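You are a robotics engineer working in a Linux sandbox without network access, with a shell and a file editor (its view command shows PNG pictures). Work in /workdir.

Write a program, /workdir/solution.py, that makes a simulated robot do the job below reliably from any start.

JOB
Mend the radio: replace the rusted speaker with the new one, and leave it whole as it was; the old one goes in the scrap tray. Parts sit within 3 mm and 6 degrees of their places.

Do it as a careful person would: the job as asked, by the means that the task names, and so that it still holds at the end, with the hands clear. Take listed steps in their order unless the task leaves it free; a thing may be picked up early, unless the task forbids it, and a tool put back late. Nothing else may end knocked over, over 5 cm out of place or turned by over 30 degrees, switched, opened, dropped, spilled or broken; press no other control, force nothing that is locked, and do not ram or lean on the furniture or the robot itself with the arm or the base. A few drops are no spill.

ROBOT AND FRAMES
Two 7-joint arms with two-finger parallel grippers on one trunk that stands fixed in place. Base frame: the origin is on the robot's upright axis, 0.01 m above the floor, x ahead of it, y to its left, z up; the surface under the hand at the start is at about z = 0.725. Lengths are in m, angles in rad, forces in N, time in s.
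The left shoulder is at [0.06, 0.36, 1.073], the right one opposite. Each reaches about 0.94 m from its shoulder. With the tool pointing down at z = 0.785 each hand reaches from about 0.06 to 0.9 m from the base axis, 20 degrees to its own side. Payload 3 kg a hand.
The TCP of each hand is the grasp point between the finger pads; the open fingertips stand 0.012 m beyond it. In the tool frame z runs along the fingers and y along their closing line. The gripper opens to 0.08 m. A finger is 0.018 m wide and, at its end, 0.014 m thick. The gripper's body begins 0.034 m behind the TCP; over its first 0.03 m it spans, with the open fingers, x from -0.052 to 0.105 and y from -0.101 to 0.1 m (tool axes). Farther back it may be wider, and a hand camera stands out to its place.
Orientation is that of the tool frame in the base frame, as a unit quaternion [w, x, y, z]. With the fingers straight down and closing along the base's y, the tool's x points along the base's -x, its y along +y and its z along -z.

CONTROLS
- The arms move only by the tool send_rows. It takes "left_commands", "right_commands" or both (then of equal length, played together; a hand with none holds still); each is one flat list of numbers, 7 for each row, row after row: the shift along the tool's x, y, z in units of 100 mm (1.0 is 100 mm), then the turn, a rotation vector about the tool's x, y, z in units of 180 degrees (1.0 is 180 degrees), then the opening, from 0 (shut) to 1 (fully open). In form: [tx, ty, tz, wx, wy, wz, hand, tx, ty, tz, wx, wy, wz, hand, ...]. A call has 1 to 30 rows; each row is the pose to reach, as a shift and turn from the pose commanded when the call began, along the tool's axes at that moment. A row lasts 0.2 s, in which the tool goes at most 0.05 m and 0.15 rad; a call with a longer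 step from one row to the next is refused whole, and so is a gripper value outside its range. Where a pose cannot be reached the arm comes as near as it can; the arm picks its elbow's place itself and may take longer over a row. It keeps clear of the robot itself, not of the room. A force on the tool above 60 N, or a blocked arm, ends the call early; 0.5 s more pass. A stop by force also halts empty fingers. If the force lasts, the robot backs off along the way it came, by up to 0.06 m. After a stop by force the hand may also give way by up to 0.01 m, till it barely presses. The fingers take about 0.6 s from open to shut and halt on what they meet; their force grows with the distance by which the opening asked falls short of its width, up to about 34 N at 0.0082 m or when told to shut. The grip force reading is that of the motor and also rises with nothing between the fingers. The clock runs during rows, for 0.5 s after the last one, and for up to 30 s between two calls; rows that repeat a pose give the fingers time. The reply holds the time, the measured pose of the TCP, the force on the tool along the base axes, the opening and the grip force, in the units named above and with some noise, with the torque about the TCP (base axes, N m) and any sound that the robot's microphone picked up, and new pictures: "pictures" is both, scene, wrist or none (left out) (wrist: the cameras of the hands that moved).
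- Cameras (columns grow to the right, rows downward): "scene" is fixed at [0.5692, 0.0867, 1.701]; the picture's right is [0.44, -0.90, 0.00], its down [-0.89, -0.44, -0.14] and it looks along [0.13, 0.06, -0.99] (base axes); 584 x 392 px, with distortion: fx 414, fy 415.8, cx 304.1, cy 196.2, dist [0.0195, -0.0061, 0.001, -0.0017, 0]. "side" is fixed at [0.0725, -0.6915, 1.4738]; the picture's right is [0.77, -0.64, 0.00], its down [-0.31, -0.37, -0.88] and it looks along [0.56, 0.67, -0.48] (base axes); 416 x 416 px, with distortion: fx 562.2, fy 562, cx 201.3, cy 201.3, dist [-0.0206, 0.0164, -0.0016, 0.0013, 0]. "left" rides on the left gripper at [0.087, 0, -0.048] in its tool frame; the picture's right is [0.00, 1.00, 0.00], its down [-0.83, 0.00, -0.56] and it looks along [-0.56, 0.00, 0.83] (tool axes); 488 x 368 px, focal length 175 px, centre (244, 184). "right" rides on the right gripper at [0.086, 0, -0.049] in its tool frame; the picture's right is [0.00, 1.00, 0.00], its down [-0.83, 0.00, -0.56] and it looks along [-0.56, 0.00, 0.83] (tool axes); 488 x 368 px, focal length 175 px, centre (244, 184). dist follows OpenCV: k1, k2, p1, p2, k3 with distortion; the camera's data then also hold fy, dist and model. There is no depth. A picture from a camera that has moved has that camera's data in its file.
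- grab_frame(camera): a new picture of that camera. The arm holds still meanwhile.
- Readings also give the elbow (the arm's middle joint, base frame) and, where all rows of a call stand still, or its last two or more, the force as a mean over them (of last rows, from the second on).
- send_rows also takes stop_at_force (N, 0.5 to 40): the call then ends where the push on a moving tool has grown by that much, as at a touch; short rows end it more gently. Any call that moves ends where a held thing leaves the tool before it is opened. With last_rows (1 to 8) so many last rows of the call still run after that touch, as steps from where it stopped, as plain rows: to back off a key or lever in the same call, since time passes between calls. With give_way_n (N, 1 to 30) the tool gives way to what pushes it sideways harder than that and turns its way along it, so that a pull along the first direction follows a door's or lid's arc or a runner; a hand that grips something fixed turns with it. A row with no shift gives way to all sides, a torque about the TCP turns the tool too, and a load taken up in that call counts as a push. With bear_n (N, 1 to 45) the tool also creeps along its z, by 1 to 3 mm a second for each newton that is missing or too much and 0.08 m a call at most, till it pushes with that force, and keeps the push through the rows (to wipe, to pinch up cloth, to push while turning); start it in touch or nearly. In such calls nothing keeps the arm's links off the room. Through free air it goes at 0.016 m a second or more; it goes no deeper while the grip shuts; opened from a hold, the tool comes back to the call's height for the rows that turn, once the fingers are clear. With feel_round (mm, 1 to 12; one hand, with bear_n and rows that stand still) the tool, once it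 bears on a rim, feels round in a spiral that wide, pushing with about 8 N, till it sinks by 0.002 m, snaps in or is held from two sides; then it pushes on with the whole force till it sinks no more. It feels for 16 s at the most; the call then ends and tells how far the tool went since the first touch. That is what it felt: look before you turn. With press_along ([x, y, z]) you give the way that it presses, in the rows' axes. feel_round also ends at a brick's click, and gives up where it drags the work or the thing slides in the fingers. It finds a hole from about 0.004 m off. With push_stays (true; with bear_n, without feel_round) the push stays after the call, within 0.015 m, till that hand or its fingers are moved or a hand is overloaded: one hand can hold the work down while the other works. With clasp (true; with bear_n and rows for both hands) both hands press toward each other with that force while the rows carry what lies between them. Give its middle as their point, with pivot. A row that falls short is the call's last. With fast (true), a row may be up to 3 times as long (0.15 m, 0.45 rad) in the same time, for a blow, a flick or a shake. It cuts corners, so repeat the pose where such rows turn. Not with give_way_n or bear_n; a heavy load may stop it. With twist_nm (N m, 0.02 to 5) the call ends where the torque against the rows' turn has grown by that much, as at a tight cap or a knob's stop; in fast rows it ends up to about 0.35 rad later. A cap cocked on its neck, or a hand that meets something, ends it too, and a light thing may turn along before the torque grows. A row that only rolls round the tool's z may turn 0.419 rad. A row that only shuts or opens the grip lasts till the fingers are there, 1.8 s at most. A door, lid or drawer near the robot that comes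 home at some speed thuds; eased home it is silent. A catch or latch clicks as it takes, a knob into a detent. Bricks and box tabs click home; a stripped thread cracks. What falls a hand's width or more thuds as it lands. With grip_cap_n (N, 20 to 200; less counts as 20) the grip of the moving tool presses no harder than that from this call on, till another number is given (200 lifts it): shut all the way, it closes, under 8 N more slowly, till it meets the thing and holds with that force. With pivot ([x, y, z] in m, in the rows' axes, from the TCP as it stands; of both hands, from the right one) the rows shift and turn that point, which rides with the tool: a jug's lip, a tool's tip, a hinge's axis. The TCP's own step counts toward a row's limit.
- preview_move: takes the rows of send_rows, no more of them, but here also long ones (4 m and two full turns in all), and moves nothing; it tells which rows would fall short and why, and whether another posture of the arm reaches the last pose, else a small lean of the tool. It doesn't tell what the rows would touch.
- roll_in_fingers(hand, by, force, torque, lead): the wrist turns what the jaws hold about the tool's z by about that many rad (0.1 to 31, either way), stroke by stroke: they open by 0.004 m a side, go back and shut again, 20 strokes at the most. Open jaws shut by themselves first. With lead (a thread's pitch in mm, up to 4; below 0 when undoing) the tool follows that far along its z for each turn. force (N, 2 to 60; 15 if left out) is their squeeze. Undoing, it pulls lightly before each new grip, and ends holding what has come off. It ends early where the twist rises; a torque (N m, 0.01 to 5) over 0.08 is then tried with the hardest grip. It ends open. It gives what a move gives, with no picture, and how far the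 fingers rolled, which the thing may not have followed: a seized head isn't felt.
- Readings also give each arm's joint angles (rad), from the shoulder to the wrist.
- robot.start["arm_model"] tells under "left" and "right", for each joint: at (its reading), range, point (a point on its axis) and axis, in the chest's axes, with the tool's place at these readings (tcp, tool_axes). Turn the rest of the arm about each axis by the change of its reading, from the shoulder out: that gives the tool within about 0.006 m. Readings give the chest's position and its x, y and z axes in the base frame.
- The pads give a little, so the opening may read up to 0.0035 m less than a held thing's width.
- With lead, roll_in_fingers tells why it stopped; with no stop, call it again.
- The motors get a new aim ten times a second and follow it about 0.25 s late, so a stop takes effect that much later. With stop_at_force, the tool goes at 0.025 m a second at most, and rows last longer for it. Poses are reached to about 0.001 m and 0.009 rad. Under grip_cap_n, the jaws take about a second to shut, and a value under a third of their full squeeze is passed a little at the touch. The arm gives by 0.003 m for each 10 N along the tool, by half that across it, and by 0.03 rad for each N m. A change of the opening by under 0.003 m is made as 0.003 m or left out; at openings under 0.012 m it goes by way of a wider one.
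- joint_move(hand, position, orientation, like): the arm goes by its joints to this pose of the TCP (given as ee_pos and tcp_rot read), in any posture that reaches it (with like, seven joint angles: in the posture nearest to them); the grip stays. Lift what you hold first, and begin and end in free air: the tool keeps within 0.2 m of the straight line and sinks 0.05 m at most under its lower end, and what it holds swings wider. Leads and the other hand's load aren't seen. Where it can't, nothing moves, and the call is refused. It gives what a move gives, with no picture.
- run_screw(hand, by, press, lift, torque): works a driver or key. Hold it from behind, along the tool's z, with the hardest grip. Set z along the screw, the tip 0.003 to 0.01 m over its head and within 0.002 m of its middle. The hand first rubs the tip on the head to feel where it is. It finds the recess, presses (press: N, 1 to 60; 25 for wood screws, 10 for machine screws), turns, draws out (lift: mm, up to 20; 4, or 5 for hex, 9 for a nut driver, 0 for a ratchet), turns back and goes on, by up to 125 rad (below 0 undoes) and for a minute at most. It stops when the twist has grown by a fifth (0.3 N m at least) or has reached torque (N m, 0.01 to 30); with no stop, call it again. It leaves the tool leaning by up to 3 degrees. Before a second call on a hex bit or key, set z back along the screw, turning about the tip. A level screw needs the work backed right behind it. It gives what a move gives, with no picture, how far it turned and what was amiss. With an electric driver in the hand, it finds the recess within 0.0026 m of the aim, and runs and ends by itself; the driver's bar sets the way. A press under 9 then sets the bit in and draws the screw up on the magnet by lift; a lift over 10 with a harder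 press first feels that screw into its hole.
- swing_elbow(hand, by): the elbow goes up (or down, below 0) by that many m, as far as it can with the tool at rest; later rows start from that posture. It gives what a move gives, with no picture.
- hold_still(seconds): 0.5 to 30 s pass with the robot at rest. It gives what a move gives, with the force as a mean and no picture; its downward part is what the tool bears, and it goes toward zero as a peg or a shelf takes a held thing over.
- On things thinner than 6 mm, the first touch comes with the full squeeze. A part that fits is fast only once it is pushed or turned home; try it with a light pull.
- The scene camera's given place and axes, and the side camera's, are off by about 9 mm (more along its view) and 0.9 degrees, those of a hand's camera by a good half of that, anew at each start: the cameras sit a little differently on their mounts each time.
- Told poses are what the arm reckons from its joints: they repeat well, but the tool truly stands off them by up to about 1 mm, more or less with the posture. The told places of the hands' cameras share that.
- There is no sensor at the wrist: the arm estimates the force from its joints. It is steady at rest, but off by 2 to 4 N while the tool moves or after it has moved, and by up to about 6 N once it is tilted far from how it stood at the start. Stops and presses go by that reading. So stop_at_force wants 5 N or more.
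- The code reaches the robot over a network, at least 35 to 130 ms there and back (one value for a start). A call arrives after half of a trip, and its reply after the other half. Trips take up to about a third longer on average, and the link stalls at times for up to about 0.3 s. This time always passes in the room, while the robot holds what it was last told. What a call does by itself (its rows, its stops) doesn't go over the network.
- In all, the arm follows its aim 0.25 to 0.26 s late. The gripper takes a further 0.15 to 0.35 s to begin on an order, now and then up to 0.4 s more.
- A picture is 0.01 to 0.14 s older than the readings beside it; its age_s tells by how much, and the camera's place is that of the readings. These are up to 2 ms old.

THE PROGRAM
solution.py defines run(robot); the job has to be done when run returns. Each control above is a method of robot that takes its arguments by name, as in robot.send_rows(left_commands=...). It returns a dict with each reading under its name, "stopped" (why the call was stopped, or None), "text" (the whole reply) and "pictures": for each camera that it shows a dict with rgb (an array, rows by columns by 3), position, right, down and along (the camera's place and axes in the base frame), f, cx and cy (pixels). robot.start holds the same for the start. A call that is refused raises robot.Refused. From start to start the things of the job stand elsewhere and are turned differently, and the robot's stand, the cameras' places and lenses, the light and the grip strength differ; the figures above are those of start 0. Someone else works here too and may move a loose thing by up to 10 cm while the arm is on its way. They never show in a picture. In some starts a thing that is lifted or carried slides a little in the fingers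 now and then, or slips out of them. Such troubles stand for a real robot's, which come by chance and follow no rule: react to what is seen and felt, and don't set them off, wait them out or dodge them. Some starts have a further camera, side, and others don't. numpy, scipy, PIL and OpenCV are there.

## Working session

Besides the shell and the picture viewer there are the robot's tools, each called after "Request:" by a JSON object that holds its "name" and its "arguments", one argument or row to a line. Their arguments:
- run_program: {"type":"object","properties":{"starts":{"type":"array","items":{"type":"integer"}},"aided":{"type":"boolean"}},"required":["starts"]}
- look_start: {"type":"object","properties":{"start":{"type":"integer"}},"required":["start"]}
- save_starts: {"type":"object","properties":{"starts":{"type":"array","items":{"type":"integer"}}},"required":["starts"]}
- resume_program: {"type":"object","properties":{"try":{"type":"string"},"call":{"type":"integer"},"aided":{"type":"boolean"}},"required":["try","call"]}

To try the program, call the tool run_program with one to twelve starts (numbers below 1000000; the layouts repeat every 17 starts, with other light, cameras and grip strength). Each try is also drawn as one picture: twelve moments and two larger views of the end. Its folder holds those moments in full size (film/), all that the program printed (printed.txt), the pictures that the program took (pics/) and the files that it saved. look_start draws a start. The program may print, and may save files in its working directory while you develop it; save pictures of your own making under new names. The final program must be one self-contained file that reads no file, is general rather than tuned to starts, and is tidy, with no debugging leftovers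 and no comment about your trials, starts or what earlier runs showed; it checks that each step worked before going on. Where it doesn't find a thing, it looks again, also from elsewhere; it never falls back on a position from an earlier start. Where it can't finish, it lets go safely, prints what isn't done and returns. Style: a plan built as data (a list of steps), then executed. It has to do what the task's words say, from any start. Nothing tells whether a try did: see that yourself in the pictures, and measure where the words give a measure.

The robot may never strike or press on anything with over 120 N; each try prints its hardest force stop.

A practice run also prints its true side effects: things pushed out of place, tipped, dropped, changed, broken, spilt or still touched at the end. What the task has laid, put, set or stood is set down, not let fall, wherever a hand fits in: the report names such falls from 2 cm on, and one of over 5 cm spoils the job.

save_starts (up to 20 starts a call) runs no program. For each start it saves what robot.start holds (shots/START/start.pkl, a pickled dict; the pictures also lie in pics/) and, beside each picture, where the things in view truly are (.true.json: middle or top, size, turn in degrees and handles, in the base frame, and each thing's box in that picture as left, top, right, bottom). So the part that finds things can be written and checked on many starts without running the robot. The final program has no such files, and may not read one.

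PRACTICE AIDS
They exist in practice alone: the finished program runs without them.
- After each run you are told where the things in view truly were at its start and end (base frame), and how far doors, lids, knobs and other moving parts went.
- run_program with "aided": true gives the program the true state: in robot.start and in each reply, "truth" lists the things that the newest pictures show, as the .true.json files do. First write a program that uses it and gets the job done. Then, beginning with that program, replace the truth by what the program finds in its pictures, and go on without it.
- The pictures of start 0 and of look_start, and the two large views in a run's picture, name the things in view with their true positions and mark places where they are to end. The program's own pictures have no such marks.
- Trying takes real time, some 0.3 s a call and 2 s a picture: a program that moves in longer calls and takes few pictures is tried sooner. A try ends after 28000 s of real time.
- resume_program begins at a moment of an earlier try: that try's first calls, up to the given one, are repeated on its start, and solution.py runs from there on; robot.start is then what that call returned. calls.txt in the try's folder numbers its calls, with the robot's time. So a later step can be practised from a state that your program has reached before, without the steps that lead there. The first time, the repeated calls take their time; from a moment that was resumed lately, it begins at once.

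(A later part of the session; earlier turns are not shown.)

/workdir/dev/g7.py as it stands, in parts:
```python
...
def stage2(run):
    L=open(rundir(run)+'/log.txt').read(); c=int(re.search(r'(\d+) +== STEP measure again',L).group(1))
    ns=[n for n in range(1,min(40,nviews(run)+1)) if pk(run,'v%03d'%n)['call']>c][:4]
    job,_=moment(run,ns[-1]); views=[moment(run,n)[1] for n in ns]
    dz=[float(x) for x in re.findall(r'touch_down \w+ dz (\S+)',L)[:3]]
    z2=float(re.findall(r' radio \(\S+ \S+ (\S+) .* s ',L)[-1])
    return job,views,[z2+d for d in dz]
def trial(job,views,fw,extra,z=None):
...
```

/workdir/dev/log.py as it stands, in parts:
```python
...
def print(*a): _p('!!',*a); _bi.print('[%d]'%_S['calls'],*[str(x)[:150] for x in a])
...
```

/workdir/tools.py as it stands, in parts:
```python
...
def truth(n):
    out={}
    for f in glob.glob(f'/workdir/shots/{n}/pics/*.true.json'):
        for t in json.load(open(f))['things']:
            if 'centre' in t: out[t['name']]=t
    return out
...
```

```bash
cd /workdir && cp -r src bak/2 && ls; cat mkdev.sh lg.sh mv.sh; cat dev/log.py dev/ed.py dev/vis.py dev/restore.py dev/hist.py; ls runs | tail -20
```

```text
__pycache__
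bak
dev
lg.sh
mk.sh
mkdev.sh
mv.sh
pics
runs
shots
solution.py
src
start0
tmp
tools.py
#!/bin/bash
cd /workdir; cat src/[a-z]_*.py dev/log.py "$@" > solution.py; python3 -m py_compile solution.py
#!/bin/bash
# lg.sh run start pattern
grep -E "$3" /workdir/runs/$(printf %03d $1)_start$2/log.txt | sed 's/single \[[^]]*\] //; s/used \[[^]]*\] //; s/aim \[[^]]*\] //; s/  */ /g; s/ t0.0)/)/g; s/ tilt 0$//' | cut -c1-${4:-180}
#!/bin/bash
awk -v a=$3 -v b=$4 '$1>=a && $1<=b' /workdir/runs/$(printf %03d $1)_start$2/moves.txt | sed 's/None False/-/'

# ================= development instrumentation =================
import pickle as _pk, time as _tm, traceback as _tb, builtins as _bi, sys as _sys
np.set_printoptions(precision=2,suppress=True,linewidth=200)
_S=dict(job=None,n=0,calls=0,truth={},t=0,depth=0,short=[])
_LOG=open('log.txt','w')
def _p(*a): _bi.print('%4d %s'%(_S['calls'],' '*_S['depth']),*a,file=_LOG,flush=True)
def print(*a): _p('!!',*a); _bi.print('[%d]'%_S['calls'],*[str(x)[:150] for x in a])
def _f(p): s=steps_of(p); return '(%.1f %.1f %.1f y%.1f t%.1f)'%(*s[:3],yaw_of(p),min(tilt_of(p),180-tilt_of(p)))
_TN={'radio':'radio housing','clip':'belt clip','battery':'flat battery pack','chassis':'radio chassis','can':'shield can','board':'circuit board','ring':'retainer','old speaker':'d speaker','new speaker':'new speaker','tray':'scrap tray'}
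def _true(thing,pose=None):
    t=[v for k,v in _S['truth'].items() if k.endswith(_TN.get(thing.name,'?'))]
    if not t: return ''
    t=t[0]; pose=thing.pose if pose is None else pose; sh=HOUSING if thing.name=='radio' else thing.shape
    c=carry(pose,((sh.low+sh.high)/2*thing.scale)[None])[0]
    return 'TRUE d%s yaw%+.1f tilt %s'%((c-np.array(t['centre'])*1000).round(1),0 if sh.round else wrap(yaw_of(pose)-t.get('yaw',0)-90,180),t.get('tilt'))
class _Robot:
    def __init__(s,r): s.r=r; s.start=r.start; s.Refused=r.Refused
    def __getattr__(s,k):
        def f(**kw):
            rep=getattr(s.r,k)(**kw); _S['calls']+=1
            if k=='grab_frame':
                _S['pic']=rep['pictures'][kw['camera']]; tr=rep.get('truth') or []
                _S['truth']={t['name']:t for t in (tr.get('things') if isinstance(tr,dict) else tr) if 'centre' in t}
            else:
                _S['t']=rep.get('time',_S['t'])
                ex=[l for l in rep['text'].split('\n') if not l.startswith(('time','left_','right_','chest','left joints','right joints','stops so far')) and 'as much as was asked;' not in l]
                if ex: _p('   text:',ex)
            return rep
        return f
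def _wrap(cls,name,after=None,before=None):
    f=getattr(cls,name)
    def g(self,*a,**k):
        ctx=before(self,*a,**k) if before else None
        _S['depth']+=1
        try: r=f(self,*a,**k)
        finally: _S['depth']-=1
        if after: after(self,r,ctx,*a,**k)
        return r
    g.__name__=name; setattr(cls,name,g)
def _state(job):
    key=lambda c:None if c is None else getattr(c,'side',None) or c.name
    return dict(table=job.table,bare=np.packbits(job.bare),snapped=list(job.snapped),places=dict(job.places),grips={a.side:tuple(g) for a,g in job.grips.items()},
      things={n:dict(solids=[tuple(s) for s in t.shape.solids],offset=t.offset,pose=t.pose,scale=t.scale,carrier=key(t.carrier),lost=t.lost,extra=dict(slid=t.slid)) for n,t in job.things.items()},
      arms={a.side:dict(pose=a.pose,aim=a.aim,width=a.width,opening=a.opening,lens=a.lens and dict(vars(a.lens))) for a in (job.left,job.right)})
def _look(job,view,ctx,arm):
    _S['n']+=1; view.n=_S['n']; pic={k:v for k,v in _S['pic'].items()}
    pic['rgb']=cv2.imencode('.png',pic['rgb'])[1]
    _pk.dump(dict(pic=pic,side=arm.side,truth=_S['truth'],state=_state(job),call=_S['calls']),open('v%03d.pkl'%view.n,'wb'))
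_wrap(Bench,'look',_look)
_refine=refine
def refine(*a,**k):
    r=_refine(*a,**k); _S.setdefault('m',[]).append(r); return r
def _q(): m=_S.pop('m',[]); return ' '.join('e%.2f c%.2f'%(r.edges,r.colours) for r in m[-2:])
def _b(job,thing,*a,**k): _S['m']=[]; return thing.pose
def _single(p0):
    m=_S.get('m'); return steps_of(inv(p0)@m[0].pose)[[0,1,2,5]] if m else ''
_wrap(Bench,'track',lambda job,r,p0,thing,view,*a,**k:_p('track v%d'%view.n,thing.name,r,_f(thing.pose),'single',_single(p0),'joint',steps_of(inv(p0)@thing.pose)[[0,1,5]],_q(),_true(thing)),_b)
def _bh(job,arm,view): _S['m']=[]; _S['v']=view.n; return job.held_by(arm).offset
_wrap(Bench,'track_held',lambda job,r,o,arm,view:_p('held v%d'%view.n,job.held_by(arm).name,'wide',steps_of(inv(view.tool)@_S['m'][1].pose@inv(o))[[0,2,4]],'SLID' if job.held_by(arm).slid else '','used',steps_of(job.held_by(arm).offset@inv(o)),_q(),_true(job.held_by(arm))),_bh)
_wrap(Bench,'find',lambda job,r,c,thing,*a:_p('found',thing.name,_f(thing.pose),' '.join('e%.2f c%.2f'%(r.edges,r.colours) for r in _S['m'][-8:]),_true(thing)),_b)
_wrap(Bench,'find_radio',lambda job,r,c,views:_p('find_radio v%d'%_S['n'],_f(r.pose),r.scale,'best %.2f'%max(m.edges+m.colours for m in _S['m']),_true(r)))
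_wrap(Job,'choose_places',lambda job,r,c:_p('PLACES',*[k+_f(p) for k,p in job.places.items()]))
_wrap(Bench,'spot_tray',lambda job,r,c,view:_p('spot_tray v%d'%view.n,r and (_f(job.tray.pose),job.tray.shape.high,_true(job.tray))))
_wrap(Bench,'measure_lens',lambda job,r,c,arm,pic:_p('lens',arm.side,steps_of(arm.lens.error),arm.lens.white))
_wrap(Bench,'measure_radio',lambda job,r,c,*a:_p('radio',_f(job.radio.pose),'s %.4f'%job.radio.scale,'lens',steps_of(job.left.lens.error),_true(job.radio)))
_wrap(Arm,'settle',lambda arm,r,c,goal,*a,**k:_p('settle',arm.side,_S['calls']-c,steps_of(inv(arm.pose)@goal),'aim',steps_of(inv(arm.pose)@arm.aim),'spare %.0f'%arm.spare_reach(goal)),lambda *a,**k:_S['calls'])
_wrap(Job,'grasp',lambda job,r,c,arm,thing,grip,*a,**k:_p('grasp',thing.name,arm.side,tuple(grip),'dw %.1f'%(arm.width-grip.width*thing.scale),'off',steps_of(inv(arm.pose)@tool_for(thing,grip))[:3]))
_wrap(Job,'let_go',before=lambda job,arm,pose,*a,**k:_p('let_go',job.held_by(arm).name,_f(pose),'held at',steps_of(inv(pose)@job.held_by(arm).pose),'push %.1f'%arm.push))
_wrap(Job,'lower_into',lambda job,r,c,thing,place,*a,**k:(_p if r else print)('lower_into',thing.name,r,'touch at',steps_of(inv(place)@_S['touch']@thing.offset)))
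_MV=open('moves.txt','w')
def _sent(arm,r,c,poses,touch):
    _S.update(touch=arm.pose) if touch else _S.update(least=min(_S.get('least',0),arm.push))
    _bi.print(_S['calls'],arm.side,_sys._getframe(4).f_code.co_name,len(poses),touch,r,'aim',_f(arm.aim),'pose',_f(arm.pose),'push %.1f w %.1f'%(arm.push,arm.width),file=_MV,flush=True)
_wrap(Arm,'send',_sent)
_wrap(Job,'still_there',lambda job,r,c,thing,view:(_p if r else print)('still v%d'%view.n,thing.name,r,_q(),_true(thing)),_b)
_wrap(Job,'touch_down',lambda job,r,c,arm,goal,*a,**k:_p('touch_down',arm.side,'dz %.1f'%(arm.pose[2,3]-goal[2,3]+1)))
_wrap(Job,'bear_down',lambda job,r,c,arm,*a,**k:_p('bear_down',arm.side,'%.1f'%arm.push,arm.heard))
_wrap(Job,'pull_off',lambda job,r,c,thing:_p('POP',thing.name,'%.1f'%_S['least']),lambda *a:_S.update(least=0))
PLAN=[(getattr(Job,s[0].__name__),*s[1:]) for s in PLAN]
_attempt=attempt
def attempt(job,step,*a,**k):
    _S['job']=job; _p('== STEP',describe(step),'t=%.0f'%_S['t'],'real %.0f'%(_tm.time()-_S['t0']),'cpu %.0f'%_tm.process_time())
    _pk.dump(_state(job),open('s%03d.pkl'%_S['calls'],'wb'))
    return _attempt(job,step,*a,**k)
_run=run
def run(robot):
    _S['t0']=_tm.time()
    try: _run(_Robot(robot))
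    except Exception: _p(_tb.format_exc()); _bi.print(_tb.format_exc()[-700:])
    _bi.print('calls',_S['calls'],'pics',_S['n'],'sim %.0f real %.0f'%(_S['t'],_tm.time()-_S['t0']))
import re
def sub(f,old,new):
    p='/workdir/'+(f if '/' in f else 'src/'+f+'.py'); s=open(p).read()
    assert s.count(old)==1,(s.count(old),old[:80]); open(p,'w').write(s.replace(old,new))
def fn(f,name,new):
    """replace a whole function or method by new text"""
    p='/workdir/src/'+f+'.py'; L=open(p).read().split('\n')
    idx=[i for i,l in enumerate(L) if re.match(r'\s*def %s\('%name,l)]; assert len(idx)==1,(name,idx)
    i=idx[0]; ind=len(L[i])-len(L[i].lstrip()); j=i+1
    while j<len(L) and (not L[j].strip() or len(L[j])-len(L[j].lstrip())>ind): j+=1
    k=j
    while not L[j-1].strip(): j-=1
    if new.strip(): L[i:j]=new.strip('\n').split('\n')
    else: L[i:k]=[]
    open(p,'w').write('\n'.join(L))
import sys; sys.path.insert(0,'/workdir')
from tools import *
for f in sorted(glob.glob('/workdir/src/[a-z]_*.py')): exec(compile(open(f).read(),f,'exec'))
exec(open('/workdir/dev/restore.py').read())
np.set_printoptions(precision=2,suppress=True,linewidth=190)
def overlay(view,items,k=3,crop=True,gamma=0.75,pad=12):
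    """items: (to_camera, outline)"""
    im=(255*np.clip(view.rgb/230.,0,1)**gamma).astype(np.uint8); im=up(im,k); allp=[]
    for fr,e in items:
        if not len(e.points): continue
        px,n=view.trace(fr,e); gap,cl=view.nearest_edges(px,n,2); allp.append(px[view.inside(px)])
        for p,g,c,w in zip(px,gap,cl,e.weights):
            col=(255,0,255) if c<0.3 else (0,255,0) if abs(g)<0.4 else (255,255,0) if abs(g)<0.9 else (255,0,0)
            q=((p+0.5)*k-0.5)*16
            if np.abs(q).max()<1e6: cv2.circle(im,(int(q[0]),int(q[1])),22 if w==1 else 14,col,-1,cv2.LINE_AA,4)
    if crop and allp and len(np.concatenate(allp)):
        a=np.concatenate(allp); lo=np.maximum(a.min(0)-pad,0)*k; hi=(a.max(0)+pad)*k
        im=im[int(lo[1]):int(hi[1]),int(lo[0]):int(hi[0])]
    return flip(im)
def show(view,things,k=3,**kw):
    return overlay(view,[(inv(view.camera)@t.frame,outline(t,view.eye,view.hands+[o for o in things if o is not t])) for t in things],k,**kw)
def pack(ims,W=1500):
    rows=[];cur=[];w=0
    for i in ims:
        if w+i.shape[1]>W and cur: rows.append(cur);cur=[];w=0
        cur.append(i);w+=i.shape[1]+4
    rows.append(cur)
    H=sum(max(i.shape[0] for i in r)+4 for r in rows); Wm=max(sum(i.shape[1]+4 for i in r) for r in rows)
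    G=np.zeros((H,Wm,3),np.uint8);y=0
    for r in rows:
        x=0
        for i in r: G[y:y+i.shape[0],x:x+i.shape[1]]=i; x+=i.shape[1]+4
        y+=max(i.shape[0] for i in r)+4
    return G
class _Fake: start=start(0)
def moment(run,n):
    """job and view as they were at picture n of a run"""
    d=pk(run,'v%03d'%n); job=_restore(Job(_Fake),d['state']); pic=dict(d['pic']); pic['rgb']=cv2.imdecode(pic['rgb'],1)
    arm=getattr(job,d['side']); view=View(pic,arm.lens); other=job.right if arm is job.left else job.left
    view.hands=arm.fingers(view.tool)+other.fingers(other.pose); view.width=arm.width; view.truth=d['truth']; view.arm=arm; view.n=n; view.call=d['call']
    return job,view
def nviews(run): return len(glob.glob(rundir(run)+'/v*.pkl'))
restore=_restore
def _restore(job,s):
    job.table=s['table']; job.bare=np.unpackbits(s['bare'])[:job.bare.size].reshape(job.bare.shape)>0
    job.snapped=list(s['snapped']); job.places=dict(s['places'])
    for side,a in s['arms'].items():
        arm=getattr(job,side); arm.pose,arm.aim,arm.width,arm.opening=a['pose'],a['aim'],a['width'],a['opening']
        if a['lens']: arm.lens=Lens(a['lens']['mount']); vars(arm.lens).update(a['lens'])
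    job.grips={getattr(job,k):Grip(*g) for k,g in s['grips'].items()}
    job.things={n:Thing(Shape(*[Solid(*x) for x in t['solids']]),t['offset'],t['scale'],n) for n,t in s['things'].items()}
    for n,t in s['things'].items():
        c=t['carrier']; job.things[n].carrier=c and (job.things[c] if c in job.things else getattr(job,c)); job.things[n].lost=t['lost']
        vars(job.things[n]).update(t.get('extra',{}))
    job.radio=job.things.get('radio'); job.tray=job.things.get('tray')
    return job
import sys; sys.path.insert(0,'/workdir')
from tools import *
run=(int(sys.argv[1]),int(sys.argv[2])); last={}
for f in sorted(glob.glob(rundir(run)+'/v*.pkl')):
    d=pickle.load(open(f,'rb'))
    for k,t in d['truth'].items():
        if any(a in k for a in sys.argv[3:]):
            s=([round(1000*c) for c in t['centre']],t.get('yaw'),t.get('tilt'))
            if last.get(k)!=s: print(f[-8:-4],d['call'],k,*s); last[k]=s
020_start5
021_start5
023_start5
024_start0
024_start5
025_start0
025_start1
025_start12
025_start13
025_start2
025_start3
026_start102
026_start103
026_start104
026_start105
026_start106
026_start108
026_start114
026_start115
027_start5
```

```bash
cd /workdir && cat tools.py; ls runs/026_start115 | head -30; ls runs/026_start115/film; ./lg.sh 26 115 'STEP|POP|bear|touch_down|!!'
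```

```text
import pickle, json, numpy as np, cv2, glob
def start(n): return pickle.load(open(f'/workdir/shots/{n}/start.pkl','rb'))
def truth(n):
    out={}
    for f in glob.glob(f'/workdir/shots/{n}/pics/*.true.json'):
        for t in json.load(open(f))['things']:
            if 'centre' in t: out[t['name']]=t
    return out
def save(p,rgb): cv2.imwrite(p,cv2.cvtColor(np.ascontiguousarray(rgb),cv2.COLOR_RGB2BGR))
def load(p): return cv2.cvtColor(cv2.imread(p),cv2.COLOR_BGR2RGB)
def up(im,k): return cv2.resize(im,None,fx=k,fy=k,interpolation=cv2.INTER_CUBIC)
def grid(ims,cols):
    h=max(i.shape[0] for i in ims); w=max(i.shape[1] for i in ims)
    rows=(len(ims)+cols-1)//cols
    G=np.zeros((rows*h,cols*w,3),np.uint8)
    for k,i in enumerate(ims):
        r,c=divmod(k,cols); G[r*h:r*h+i.shape[0],c*w:c*w+i.shape[1]]=i
    return G
def rundir(run): return sorted(glob.glob("/workdir/runs/%03d_start%d"%run if isinstance(run,tuple) else f"/workdir/runs/{run:03d}_*"))[0]
def pk(run,name):
    d=rundir(run)
    return pickle.load(open(f'{d}/{name}.pkl','rb'))
def flip(im): return np.ascontiguousarray(im[::-1,::-1])
def proj(pic,P):
    P=np.asarray(P,float)-pic['position']
    z=P@pic['along']; x=P@pic['right']/z; y=P@pic['down']/z
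    if 'dist' in pic:
        k1,k2,p1,p2,k3=pic['dist']; r2=x*x+y*y; g=1+k1*r2+k2*r2*r2+k3*r2**3
        x,y=x*g+2*p1*x*y+p2*(r2+2*x*x),y*g+p1*(r2+2*y*y)+2*p2*x*y
    return np.stack([pic['cx']+pic['f']*x,pic['cy']+pic.get('fy',pic['f'])*y],-1)
def rz(a): return np.array([[np.cos(a),-np.sin(a),0],[np.sin(a),np.cos(a),0],[0,0,1]])
calls.txt
film
film.png
log.txt
moves.txt
pics
printed.txt
s000.pkl
s021.pkl
s038.pkl
s055.pkl
s063.pkl
s095.pkl
s127.pkl
s161.pkl
s180.pkl
s198.pkl
s217.pkl
s238.pkl
s265.pkl
s290.pkl
s315.pkl
s340.pkl
s375.pkl
s405.pkl
s437.pkl
s457.pkl
solution.py
v001.pkl
v002.pkl
00_0s.png
01_24s.png
02_63s.png
03_88s.png
04_115s.png
05_144s.png
06_207s.png
07_261s.png
08_327s.png
09_406s.png
10_564s.png
11_652s.png
 0 == STEP survey t=0 real 0 cpu 0
 21 == STEP choose places t=29 real 31 cpu 7
 21 == STEP make handy new speaker t=29 real 32 cpu 7
 38 == STEP radio to work place t=57 real 56 cpu 9
 55 == STEP measure again t=83 real 87 cpu 10
 63 == STEP take out clip t=94 real 99 cpu 13
 71 touch_down right dz -0.2
 80 bear_down right 34.6 
 88 POP clip -8.0
 95 == STEP take out battery t=148 real 160 cpu 14
 102 touch_down left dz -0.5
 111 bear_down left 35.4 
 120 POP battery -9.5
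 127 == STEP take out chassis t=200 real 212 cpu 15
 134 touch_down right dz -0.7
 146 bear_down right 35.2 
 154 POP chassis -9.0
 161 == STEP take out can t=253 real 271 cpu 16
 180 == STEP take out board t=279 real 294 cpu 17
 198 == STEP take out ring t=306 real 318 cpu 19
 217 == STEP scrap old speaker t=330 real 340 cpu 19
 238 == STEP put in new speaker t=358 real 363 cpu 20
 265 == STEP put in ring t=390 real 391 cpu 22
 290 == STEP put in board t=418 real 415 cpu 23
 315 == STEP put in can t=450 real 443 cpu 24
 340 == STEP put in chassis t=481 real 470 cpu 25
 370 touch_down left dz 1.1
 374 bear_down left 33.5 heard: snap
 375 == STEP put in battery t=533 real 515 cpu 26
 402 touch_down left dz 1.1
 404 bear_down left 17.6 heard: snap
 405 == STEP put in clip t=578 real 551 cpu 27
 433 touch_down left dz 1.7
 436 bear_down left 25.1 heard: snap
 437 == STEP radio to holder t=623 real 592 cpu 29
 457 == STEP clear hands t=650 real 621 cpu 30
 458 !! The radio is mended.
```

View /workdir/start0/pics/000_scene.png

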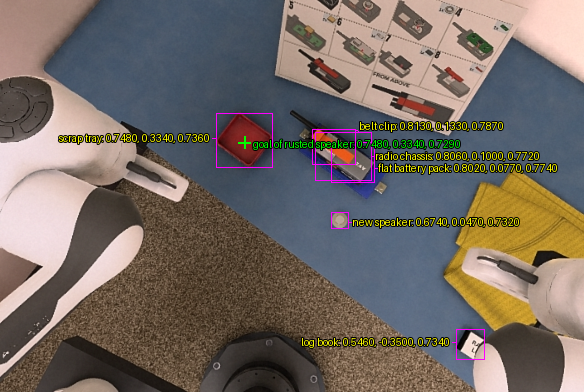

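```bash
cd /workdir && ./lg.sh 26 102 'STEP|POP|bear|touch_down|!!' | head -20; ./mv.sh 26 102 80 112; ls runs/026_start102/film
```

```text
 0 == STEP survey t=0 real 0 cpu 0
 21 == STEP choose places t=29 real 29 cpu 6
 21 == STEP make handy new speaker t=29 real 29 cpu 6
 37 == STEP radio to work place t=53 real 51 cpu 7
 53 == STEP measure again t=77 real 79 cpu 8
 61 == STEP take out clip t=88 real 91 cpu 11
 68 touch_down right dz -0.8
 77 bear_down right 34.6 
 82 POP clip -1.2
 89 == STEP take out battery t=141 real 149 cpu 12
 96 touch_down left dz -0.6
 106 bear_down left 35.6 
 125 !! take out battery: the battery does not come off
 129 !! take out battery: the left hand fell short of its aim
 132 !! take out battery: the left hand fell short of its aim
 135 !! take out battery: the left hand fell short of its aim
 137 !! Not done: take out battery, take out chassis, take out can, take out board, take out ring, scrap old speaker, put in new speaker, put in ring, put in board, put in can, put
80 right stand_by 15 - aim (480.0 -400.0 946.0 y45.0 t0.0) pose (479.4 -399.8 947.1 y45.0 t0.2) push 0.5 w 31.9
81 left rise 6 - aim (713.6 170.5 815.3 y-100.3 t22.0) pose (713.2 170.4 815.3 y-100.3 t21.8) push -0.2 w 23.9
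83 left travel 12 - aim (659.8 401.9 777.6 y-100.7 t21.8) pose (659.4 401.8 778.2 y-100.9 t21.8) push 0.5 w 23.9
85 left set_down 1 - aim (659.8 402.2 767.4 y-100.7 t21.8) pose (659.6 401.7 768.4 y-100.8 t21.8) push -0.4 w 23.9
86 left rise 8 7 True aim (659.8 402.2 742.6 y-100.7 t21.8) pose (660.3 402.7 742.6 y-100.8 t21.8) push 1.8 w 23.9
87 left open_to 2 - aim (659.8 402.2 742.6 y-100.7 t21.8) pose (659.3 402.6 742.3 y-100.8 t21.8) push 0.8 w 39.9
88 left rise 6 - aim (659.8 402.2 787.6 y-100.7 t21.8) pose (659.2 402.4 787.3 y-100.8 t21.8) push 0.6 w 39.9
90 left travel 16 - aim (690.7 107.8 812.9 y-10.3 t26.0) pose (691.0 107.7 811.9 y-10.3 t26.0) push -0.7 w 79.9
92 left travel 16 - aim (707.6 138.4 830.4 y-99.7 t30.0) pose (707.3 138.5 829.7 y-99.5 t30.0) push 0.3 w 79.9
93 left travel 4 - aim (707.6 138.4 830.4 y-99.7 t30.0) pose (707.2 138.5 829.8 y-99.5 t30.0) push 0.2 w 0.0
94 right travel 15 - aim (694.1 58.9 818.1 y80.3 t15.0) pose (693.2 59.3 818.4 y80.7 t14.9) push -0.9 w 68.9
95 left touch_down 7 9 False aim (707.6 138.4 798.4 y-99.7 t30.0) pose (707.5 138.1 797.3 y-99.5 t30.0) push -0.3 w 0.0
96 left rise 6 7 True aim (707.6 138.4 788.8 y-99.7 t30.0) pose (707.4 138.2 788.8 y-99.5 t30.0) push 2.2 w 0.0
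97 right poise 1 - aim (694.1 58.9 818.1 y80.3 t15.0) pose (693.3 59.2 818.4 y80.7 t14.9) push -0.9 w 68.9
98 right poise 6 9 False aim (694.1 58.9 792.6 y80.3 t15.0) pose (693.3 59.5 792.8 y80.7 t14.9) push 0.4 w 68.9
99 right settle 1 - aim (694.5 58.6 792.5 y80.2 t15.0) pose (693.2 59.5 792.8 y80.7 t14.9) push 0.4 w 68.9
100 right settle 1 - aim (694.9 58.4 792.4 y80.0 t15.1) pose (694.3 58.5 793.0 y80.7 t14.9) push 0.4 w 68.9
101 right rise 5 7 False aim (694.9 58.4 777.9 y80.0 t15.1) pose (694.1 58.5 778.3 y80.7 t14.9) push 0.1 w 68.9
102 right open_to 2 - aim (694.9 58.4 777.9 y80.0 t15.1) pose (694.1 58.5 778.4 y80.2 t14.9) push -0.1 w 53.1
103 left rise 4 - aim (707.6 138.4 783.8 y-99.7 t30.0) pose (707.7 138.1 788.6 y-99.6 t29.9) push 12.7 w 0.0
104 left rise 4 - aim (707.6 138.4 778.8 y-99.7 t30.0) pose (708.0 138.1 788.6 y-99.6 t30.0) push 23.4 w 0.0
105 left rise 4 - aim (707.6 138.4 773.9 y-99.7 t30.0) pose (708.2 138.1 788.5 y-99.7 t30.0) push 33.3 w 0.0
106 left rise 1 - aim (707.6 138.4 772.9 y-99.7 t30.0) pose (708.3 138.1 788.5 y-99.7 t30.0) push 35.6 w 0.0
107 right rise 2 - aim (694.9 58.4 779.4 y80.0 t15.1) pose (694.6 58.3 778.3 y79.9 t14.9) push -1.4 w 53.1
108 right rise 2 - aim (694.9 58.4 780.9 y80.0 t15.1) pose (694.7 58.4 778.2 y79.9 t14.9) push -4.6 w 53.1
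109 right rise 2 - aim (694.9 58.4 782.4 y80.0 t15.1) pose (694.5 58.4 778.2 y79.7 t14.9) push -6.6 w 53.1
110 right rise 2 - aim (694.9 58.4 783.9 y80.0 t15.1) pose (694.6 58.3 778.3 y79.7 t14.8) push -9.3 w 53.1
111 right rise 2 - aim (694.9 58.4 785.4 y80.0 t15.1) pose (694.6 58.4 778.6 y79.7 t14.7) push -10.6 w 53.1
112 right rise 2 - aim (694.9 58.4 786.9 y80.0 t15.1) pose (694.4 58.3 779.1 y79.6 t14.6) push -12.2 w 53.1
00_0s.png
01_24s.png
02_35s.png
03_53s.png
04_71s.png
05_83s.png
06_104s.png
07_116s.png
08_139s.png
09_167s.png
10_186s.png
11_211s.png
```

View /workdir/runs/026_start115/film/04_115s.png

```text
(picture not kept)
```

```bash
cd /workdir && cat dev/g7.py; nproc; cat runs/026_start104/printed.txt | head -30
```

```text
from vis import *
import re
def stage2(run):
    L=open(rundir(run)+'/log.txt').read(); c=int(re.search(r'(\d+) +== STEP measure again',L).group(1))
    ns=[n for n in range(1,min(40,nviews(run)+1)) if pk(run,'v%03d'%n)['call']>c][:4]
    job,_=moment(run,ns[-1]); views=[moment(run,n)[1] for n in ns]
    dz=[float(x) for x in re.findall(r'touch_down \w+ dz (\S+)',L)[:3]]
    z2=float(re.findall(r' radio \(\S+ \S+ (\S+) .* s ',L)[-1])
    return job,views,[z2+d for d in dz]
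def trial(job,views,fw,extra,z=None):
    radio=job.radio.moved_to(job.radio.pose); lens=Lens(job.left.lens.mount); lens.error=job.left.lens.error.copy(); k=np.zeros(2)
    if z: radio.put(level(radio.pose,z))
    for v in views: v.lens=lens
    def to_cameras(steps):
        error = lens.error @ motion(steps[:6]); F=np.diag([1+k[0]+steps[13]]*2+[1,1]); W=np.diag([1,1+k[1]+steps[14],1,1])
        frame = radio.pose @ motion(steps[6:12]) @ np.diag([radio.scale + steps[12]] * 3 + [1])
        return [F@inv(view.told @ error) @ frame for view in views] + [F@inv(lens.mount @ error)@W] * len(views)
    for _ in range(3):
        S=[(v, outline(radio, v.eye, [job.things['holder'], *v.hands])) for v in views]
        Fi=[(v, finger_outline(v.width)._replace(weights=np.full(168,fw))) for v in views]
        steps,sh=fit(S+Fi,to_cameras,(2,2,2,.7,.7,.7,3,3,0 if z else 3,0,0,2,.03,*extra))
        lens.error=lens.error@motion(steps[:6]); radio.put(radio.pose@motion(steps[6:12])); radio.scale+=steps[12]; k+=steps[13:]
    g=[];fg=[]
    for i,((v,e),fr) in enumerate(zip(S+Fi,to_cameras(np.zeros(15)))):
        a,c=v.nearest_edges(*v.trace(fr,e),1.5); (g if i<4 else fg).append(a[c>.5])
    t=views[1].truth['radio housing']
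    return 'z%.1f s%.3f %s k%s rms %.3f %.3f'%(radio.pose[2,3],radio.scale,steps_of(lens.error)[[2,3,4]],k*100,np.concatenate(g).std(),np.concatenate(fg).std())
if __name__=='__main__':
  for run in [(24,5)]+[(26,s) for s in (102,103,104,105,106,108,114,115)]:
    job,views,tz=stage2(run); t=views[1].truth['radio housing']
    print(run,'true z',t['foot_top_z'][0],'s',t['size'][0]/.25,'touch',np.array(tz),'f',views[0].focal,'w',views[0].width)
    for name,a in (('base',(1,(0,0))),('nofing',(1e-4,(0,0))),('f',(1,(.02,0))),('w',(1,(0,.02)))): print('   ',name,trial(job,views,*a))
2
[90] take out clip: stopped in row 7 (left hand): the held thing left the tool; the commanded pose is now the measured one
ne(*a,**k); _S.setdefault('m',[]).append(r); return r
  File "solution.py", line 501, in refine
    steps, shares = fit(sightings, to_cameras, spread)
                    ~~~^^^^^^^^^^^^^^^^^^^^^^^^^^^^^^^
  File "solution.py", line 450, in fit
    gap, clarity = view.nearest_edges(pixels, normals, reach)
                   ~~~~~~~~~~~~~~~~~~^^^^^^^^^^^^^^^^^^^^^^^^
  File "solution.py", line 424, in nearest_edges
    profile += cv2.remap(self.smooth, spots, None, cv2.INTER_CUBIC) / 3
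               ~~~~~~~~~^^^^^^^^^^^^^^^^^^^^^^^^^^^^^^^^^^^^^^^^^^^
cv2.error: OpenCV(4.12.0) /io/opencv/modules/imgproc/src/imgwarp.cpp:1703: error: (-215:Assertion failed) !_map1.empty() in function 'remap'


calls 95 pics 28 sim 145 real 148
```

```bash
cd /workdir && cat > dev/g8.py <<'E'
from g7 import *
for run in [(24,5)]+[(26,s) for s in (102,103,104,105,106,108,114,115)]:
    job,views,tz=stage2(run); t=views[1].truth['radio housing']; z=t['foot_top_z'][0]*1000
    print(run,'true z',z,'s',t['size'][0]/.25,'touch',np.array(tz),'f',views[0].focal)
    for name,a in (('base',(1,(0,0))),('z',(1,(0,0),z)),('z nofing',(1e-4,(0,0),z)),('z f',(1,(.02,0),z)),('z f w',(1,(.02,.02),z))): print('   %-9s'%name,trial(job,views,*a))
E
cd dev && python3 g8.py
```

```text
(24, 5) true z 733.0 s 1.0 touch [733.  732.4 732.8] f 175.4
   base      z732.9 s1.000 [ 5.37  0.44 -0.29] k[0. 0.] rms 0.586 0.240
   z         z733.0 s0.999 [ 5.39  0.41 -0.29] k[0. 0.] rms 0.585 0.238
   z nofing  z733.0 s0.991 [7.02 0.14 0.04] k[0. 0.] rms 0.568 0.958
   z f       z733.0 s1.001 [ 5.77  0.42 -0.32] k[-0.48  0.  ] rms 0.591 0.232
   z f w     z733.0 s1.001 [ 5.63  0.35 -0.32] k[-0.46  0.25] rms 0.603 0.232
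(26, 102) true z 725.0 s 0.936 touch [725.2 725.4] f 175.4
   base      z726.0 s0.936 [ 0.96  0.62 -0.2 ] k[0. 0.] rms 0.595 0.280
   z         z725.0 s0.941 [ 0.71  0.9  -0.27] k[0. 0.] rms 0.578 0.281
   z nofing  z725.0 s0.940 [ 0.96  0.63 -0.37] k[0. 0.] rms 0.594 0.849
   z f       z725.0 s0.942 [ 1.09  0.91 -0.19] k[-0.45  0.  ] rms 0.582 0.277
   z f w     z725.0 s0.942 [ 1.11  0.91 -0.19] k[-0.47 -0.01] rms 0.580 0.274
(26, 103) true z 729.0 s 0.916 touch [] f 175.4
   base      z731.0 s0.914 [ 0.12  0.6  -0.68] k[0. 0.] rms 0.746 0.364
   z         z729.0 s0.924 [-0.41  1.08 -0.44] k[0. 0.] rms 0.756 0.389
   z nofing  z729.0 s0.922 [ 0.13  0.53 -0.88] k[0. 0.] rms 0.730 0.942
   z f       z729.0 s0.926 [ 0.06  1.1  -0.46] k[-0.57  0.  ] rms 0.758 0.397
   z f w     z729.0 s0.926 [-0.54  0.94 -0.52] k[-0.15  0.53] rms 0.756 0.399
(26, 104) true z 736.0 s 0.964 touch [735.9] f 175.4
   base      z737.2 s0.962 [-3.24 -0.27  0.05] k[0. 0.] rms 0.630 0.286
   z         z736.0 s0.968 [-3.49  0.01  0.09] k[0. 0.] rms 0.634 0.288
   z nofing  z736.0 s0.970 [-3.84 -0.28  0.1 ] k[0. 0.] rms 0.621 0.815
   z f       z736.0 s0.972 [-2.4   0.08  0.07] k[-1.27  0.  ] rms 0.625 0.291
   z f w     z736.0 s0.972 [-2.62  0.03  0.05] k[-1.12  0.17] rms 0.622 0.289
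(26, 105) true z 728.0 s 0.984 touch [727.6 726.5] f 175.4
   base      z726.8 s0.987 [2.94 0.8  0.06] k[0. 0.] rms 0.681 0.318
   z         z728.0 s0.980 [3.24 0.49 0.1 ] k[0. 0.] rms 0.676 0.332
   z nofing  z728.0 s0.979 [3.19 0.76 0.04] k[0. 0.] rms 0.680 0.791
   z f       z728.0 s0.979 [3.06 0.47 0.09] k[0.22 0.  ] rms 0.671 0.339
   z f w     z728.0 s0.979 [3.56 0.59 0.07] k[-0.14 -0.43] rms 0.676 0.341
(26, 106) true z 742.0 s 1.008 touch [742.9] f 175.4
   base      z743.0 s1.005 [-1.61  0.26 -0.24] k[0. 0.] rms 0.588 0.186
   z         z742.0 s1.011 [-1.87  0.51 -0.18] k[0. 0.] rms 0.584 0.199
   z nofing  z742.0 s1.010 [-1.69  0.12 -0.4 ] k[0. 0.] rms 0.569 0.854
   z f       z742.0 s1.012 [-1.36  0.53 -0.21] k[-0.59  0.  ] rms 0.588 0.194
   z f w     z742.0 s1.013 [-1.72  0.41 -0.25] k[-0.42  0.4 ] rms 0.582 0.203
(26, 108) true z 730.0 s 0.98 touch [729.7 729.  729.1] f 175.4
   base      z729.9 s0.984 [-4.31  0.24 -0.46] k[0. 0.] rms 0.671 0.373
   z         z730.0 s0.984 [-4.28  0.21 -0.46] k[0. 0.] rms 0.674 0.374
   z nofing  z730.0 s0.978 [-3.29  0.07 -0.31] k[0. 0.] rms 0.673 0.993
   z f       z730.0 s0.984 [-4.07  0.21 -0.47] k[-0.23  0.  ] rms 0.677 0.374
   z f w     z730.0 s0.984 [-3.52  0.34 -0.47] k[-0.58 -0.46] rms 0.670 0.388
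(26, 114) true z 735.0 s 1.052 touch [736.1 735.  735.6] f 175.4
   base      z736.1 s1.049 [-3.51  0.1  -0.19] k[0. 0.] rms 0.652 0.284
   z         z735.0 s1.055 [-3.77  0.36 -0.11] k[0. 0.] rms 0.640 0.263
   z nofing  z735.0 s1.068 [-5.94  0.41 -0.15] k[0. 0.] rms 0.628 1.034
   z f       z735.0 s1.061 [-1.99  0.44 -0.16] k[-2.07  0.  ] rms 0.625 0.272
   z f w     z735.0 s1.061 [-2.22  0.37 -0.18] k[-1.95  0.22] rms 0.627 0.269
(26, 115) true z 731.0 s 1.036 touch [731.  730.7 730.5] f 175.4
   base      z731.3 s1.040 [-4.53  0.44  0.75] k[0. 0.] rms 0.643 0.237
   z         z731.0 s1.041 [-4.59  0.5   0.76] k[0. 0.] rms 0.643 0.235
   z nofing  z731.0 s1.041 [-4.53  0.4   0.72] k[0. 0.] rms 0.645 0.392
   z f       z731.0 s1.043 [-4.09  0.54  0.71] k[-0.59  0.  ] rms 0.640 0.235
   z f w     z731.0 s1.043 [-4.03  0.55  0.71] k[-0.62 -0.06] rms 0.641 0.235
```

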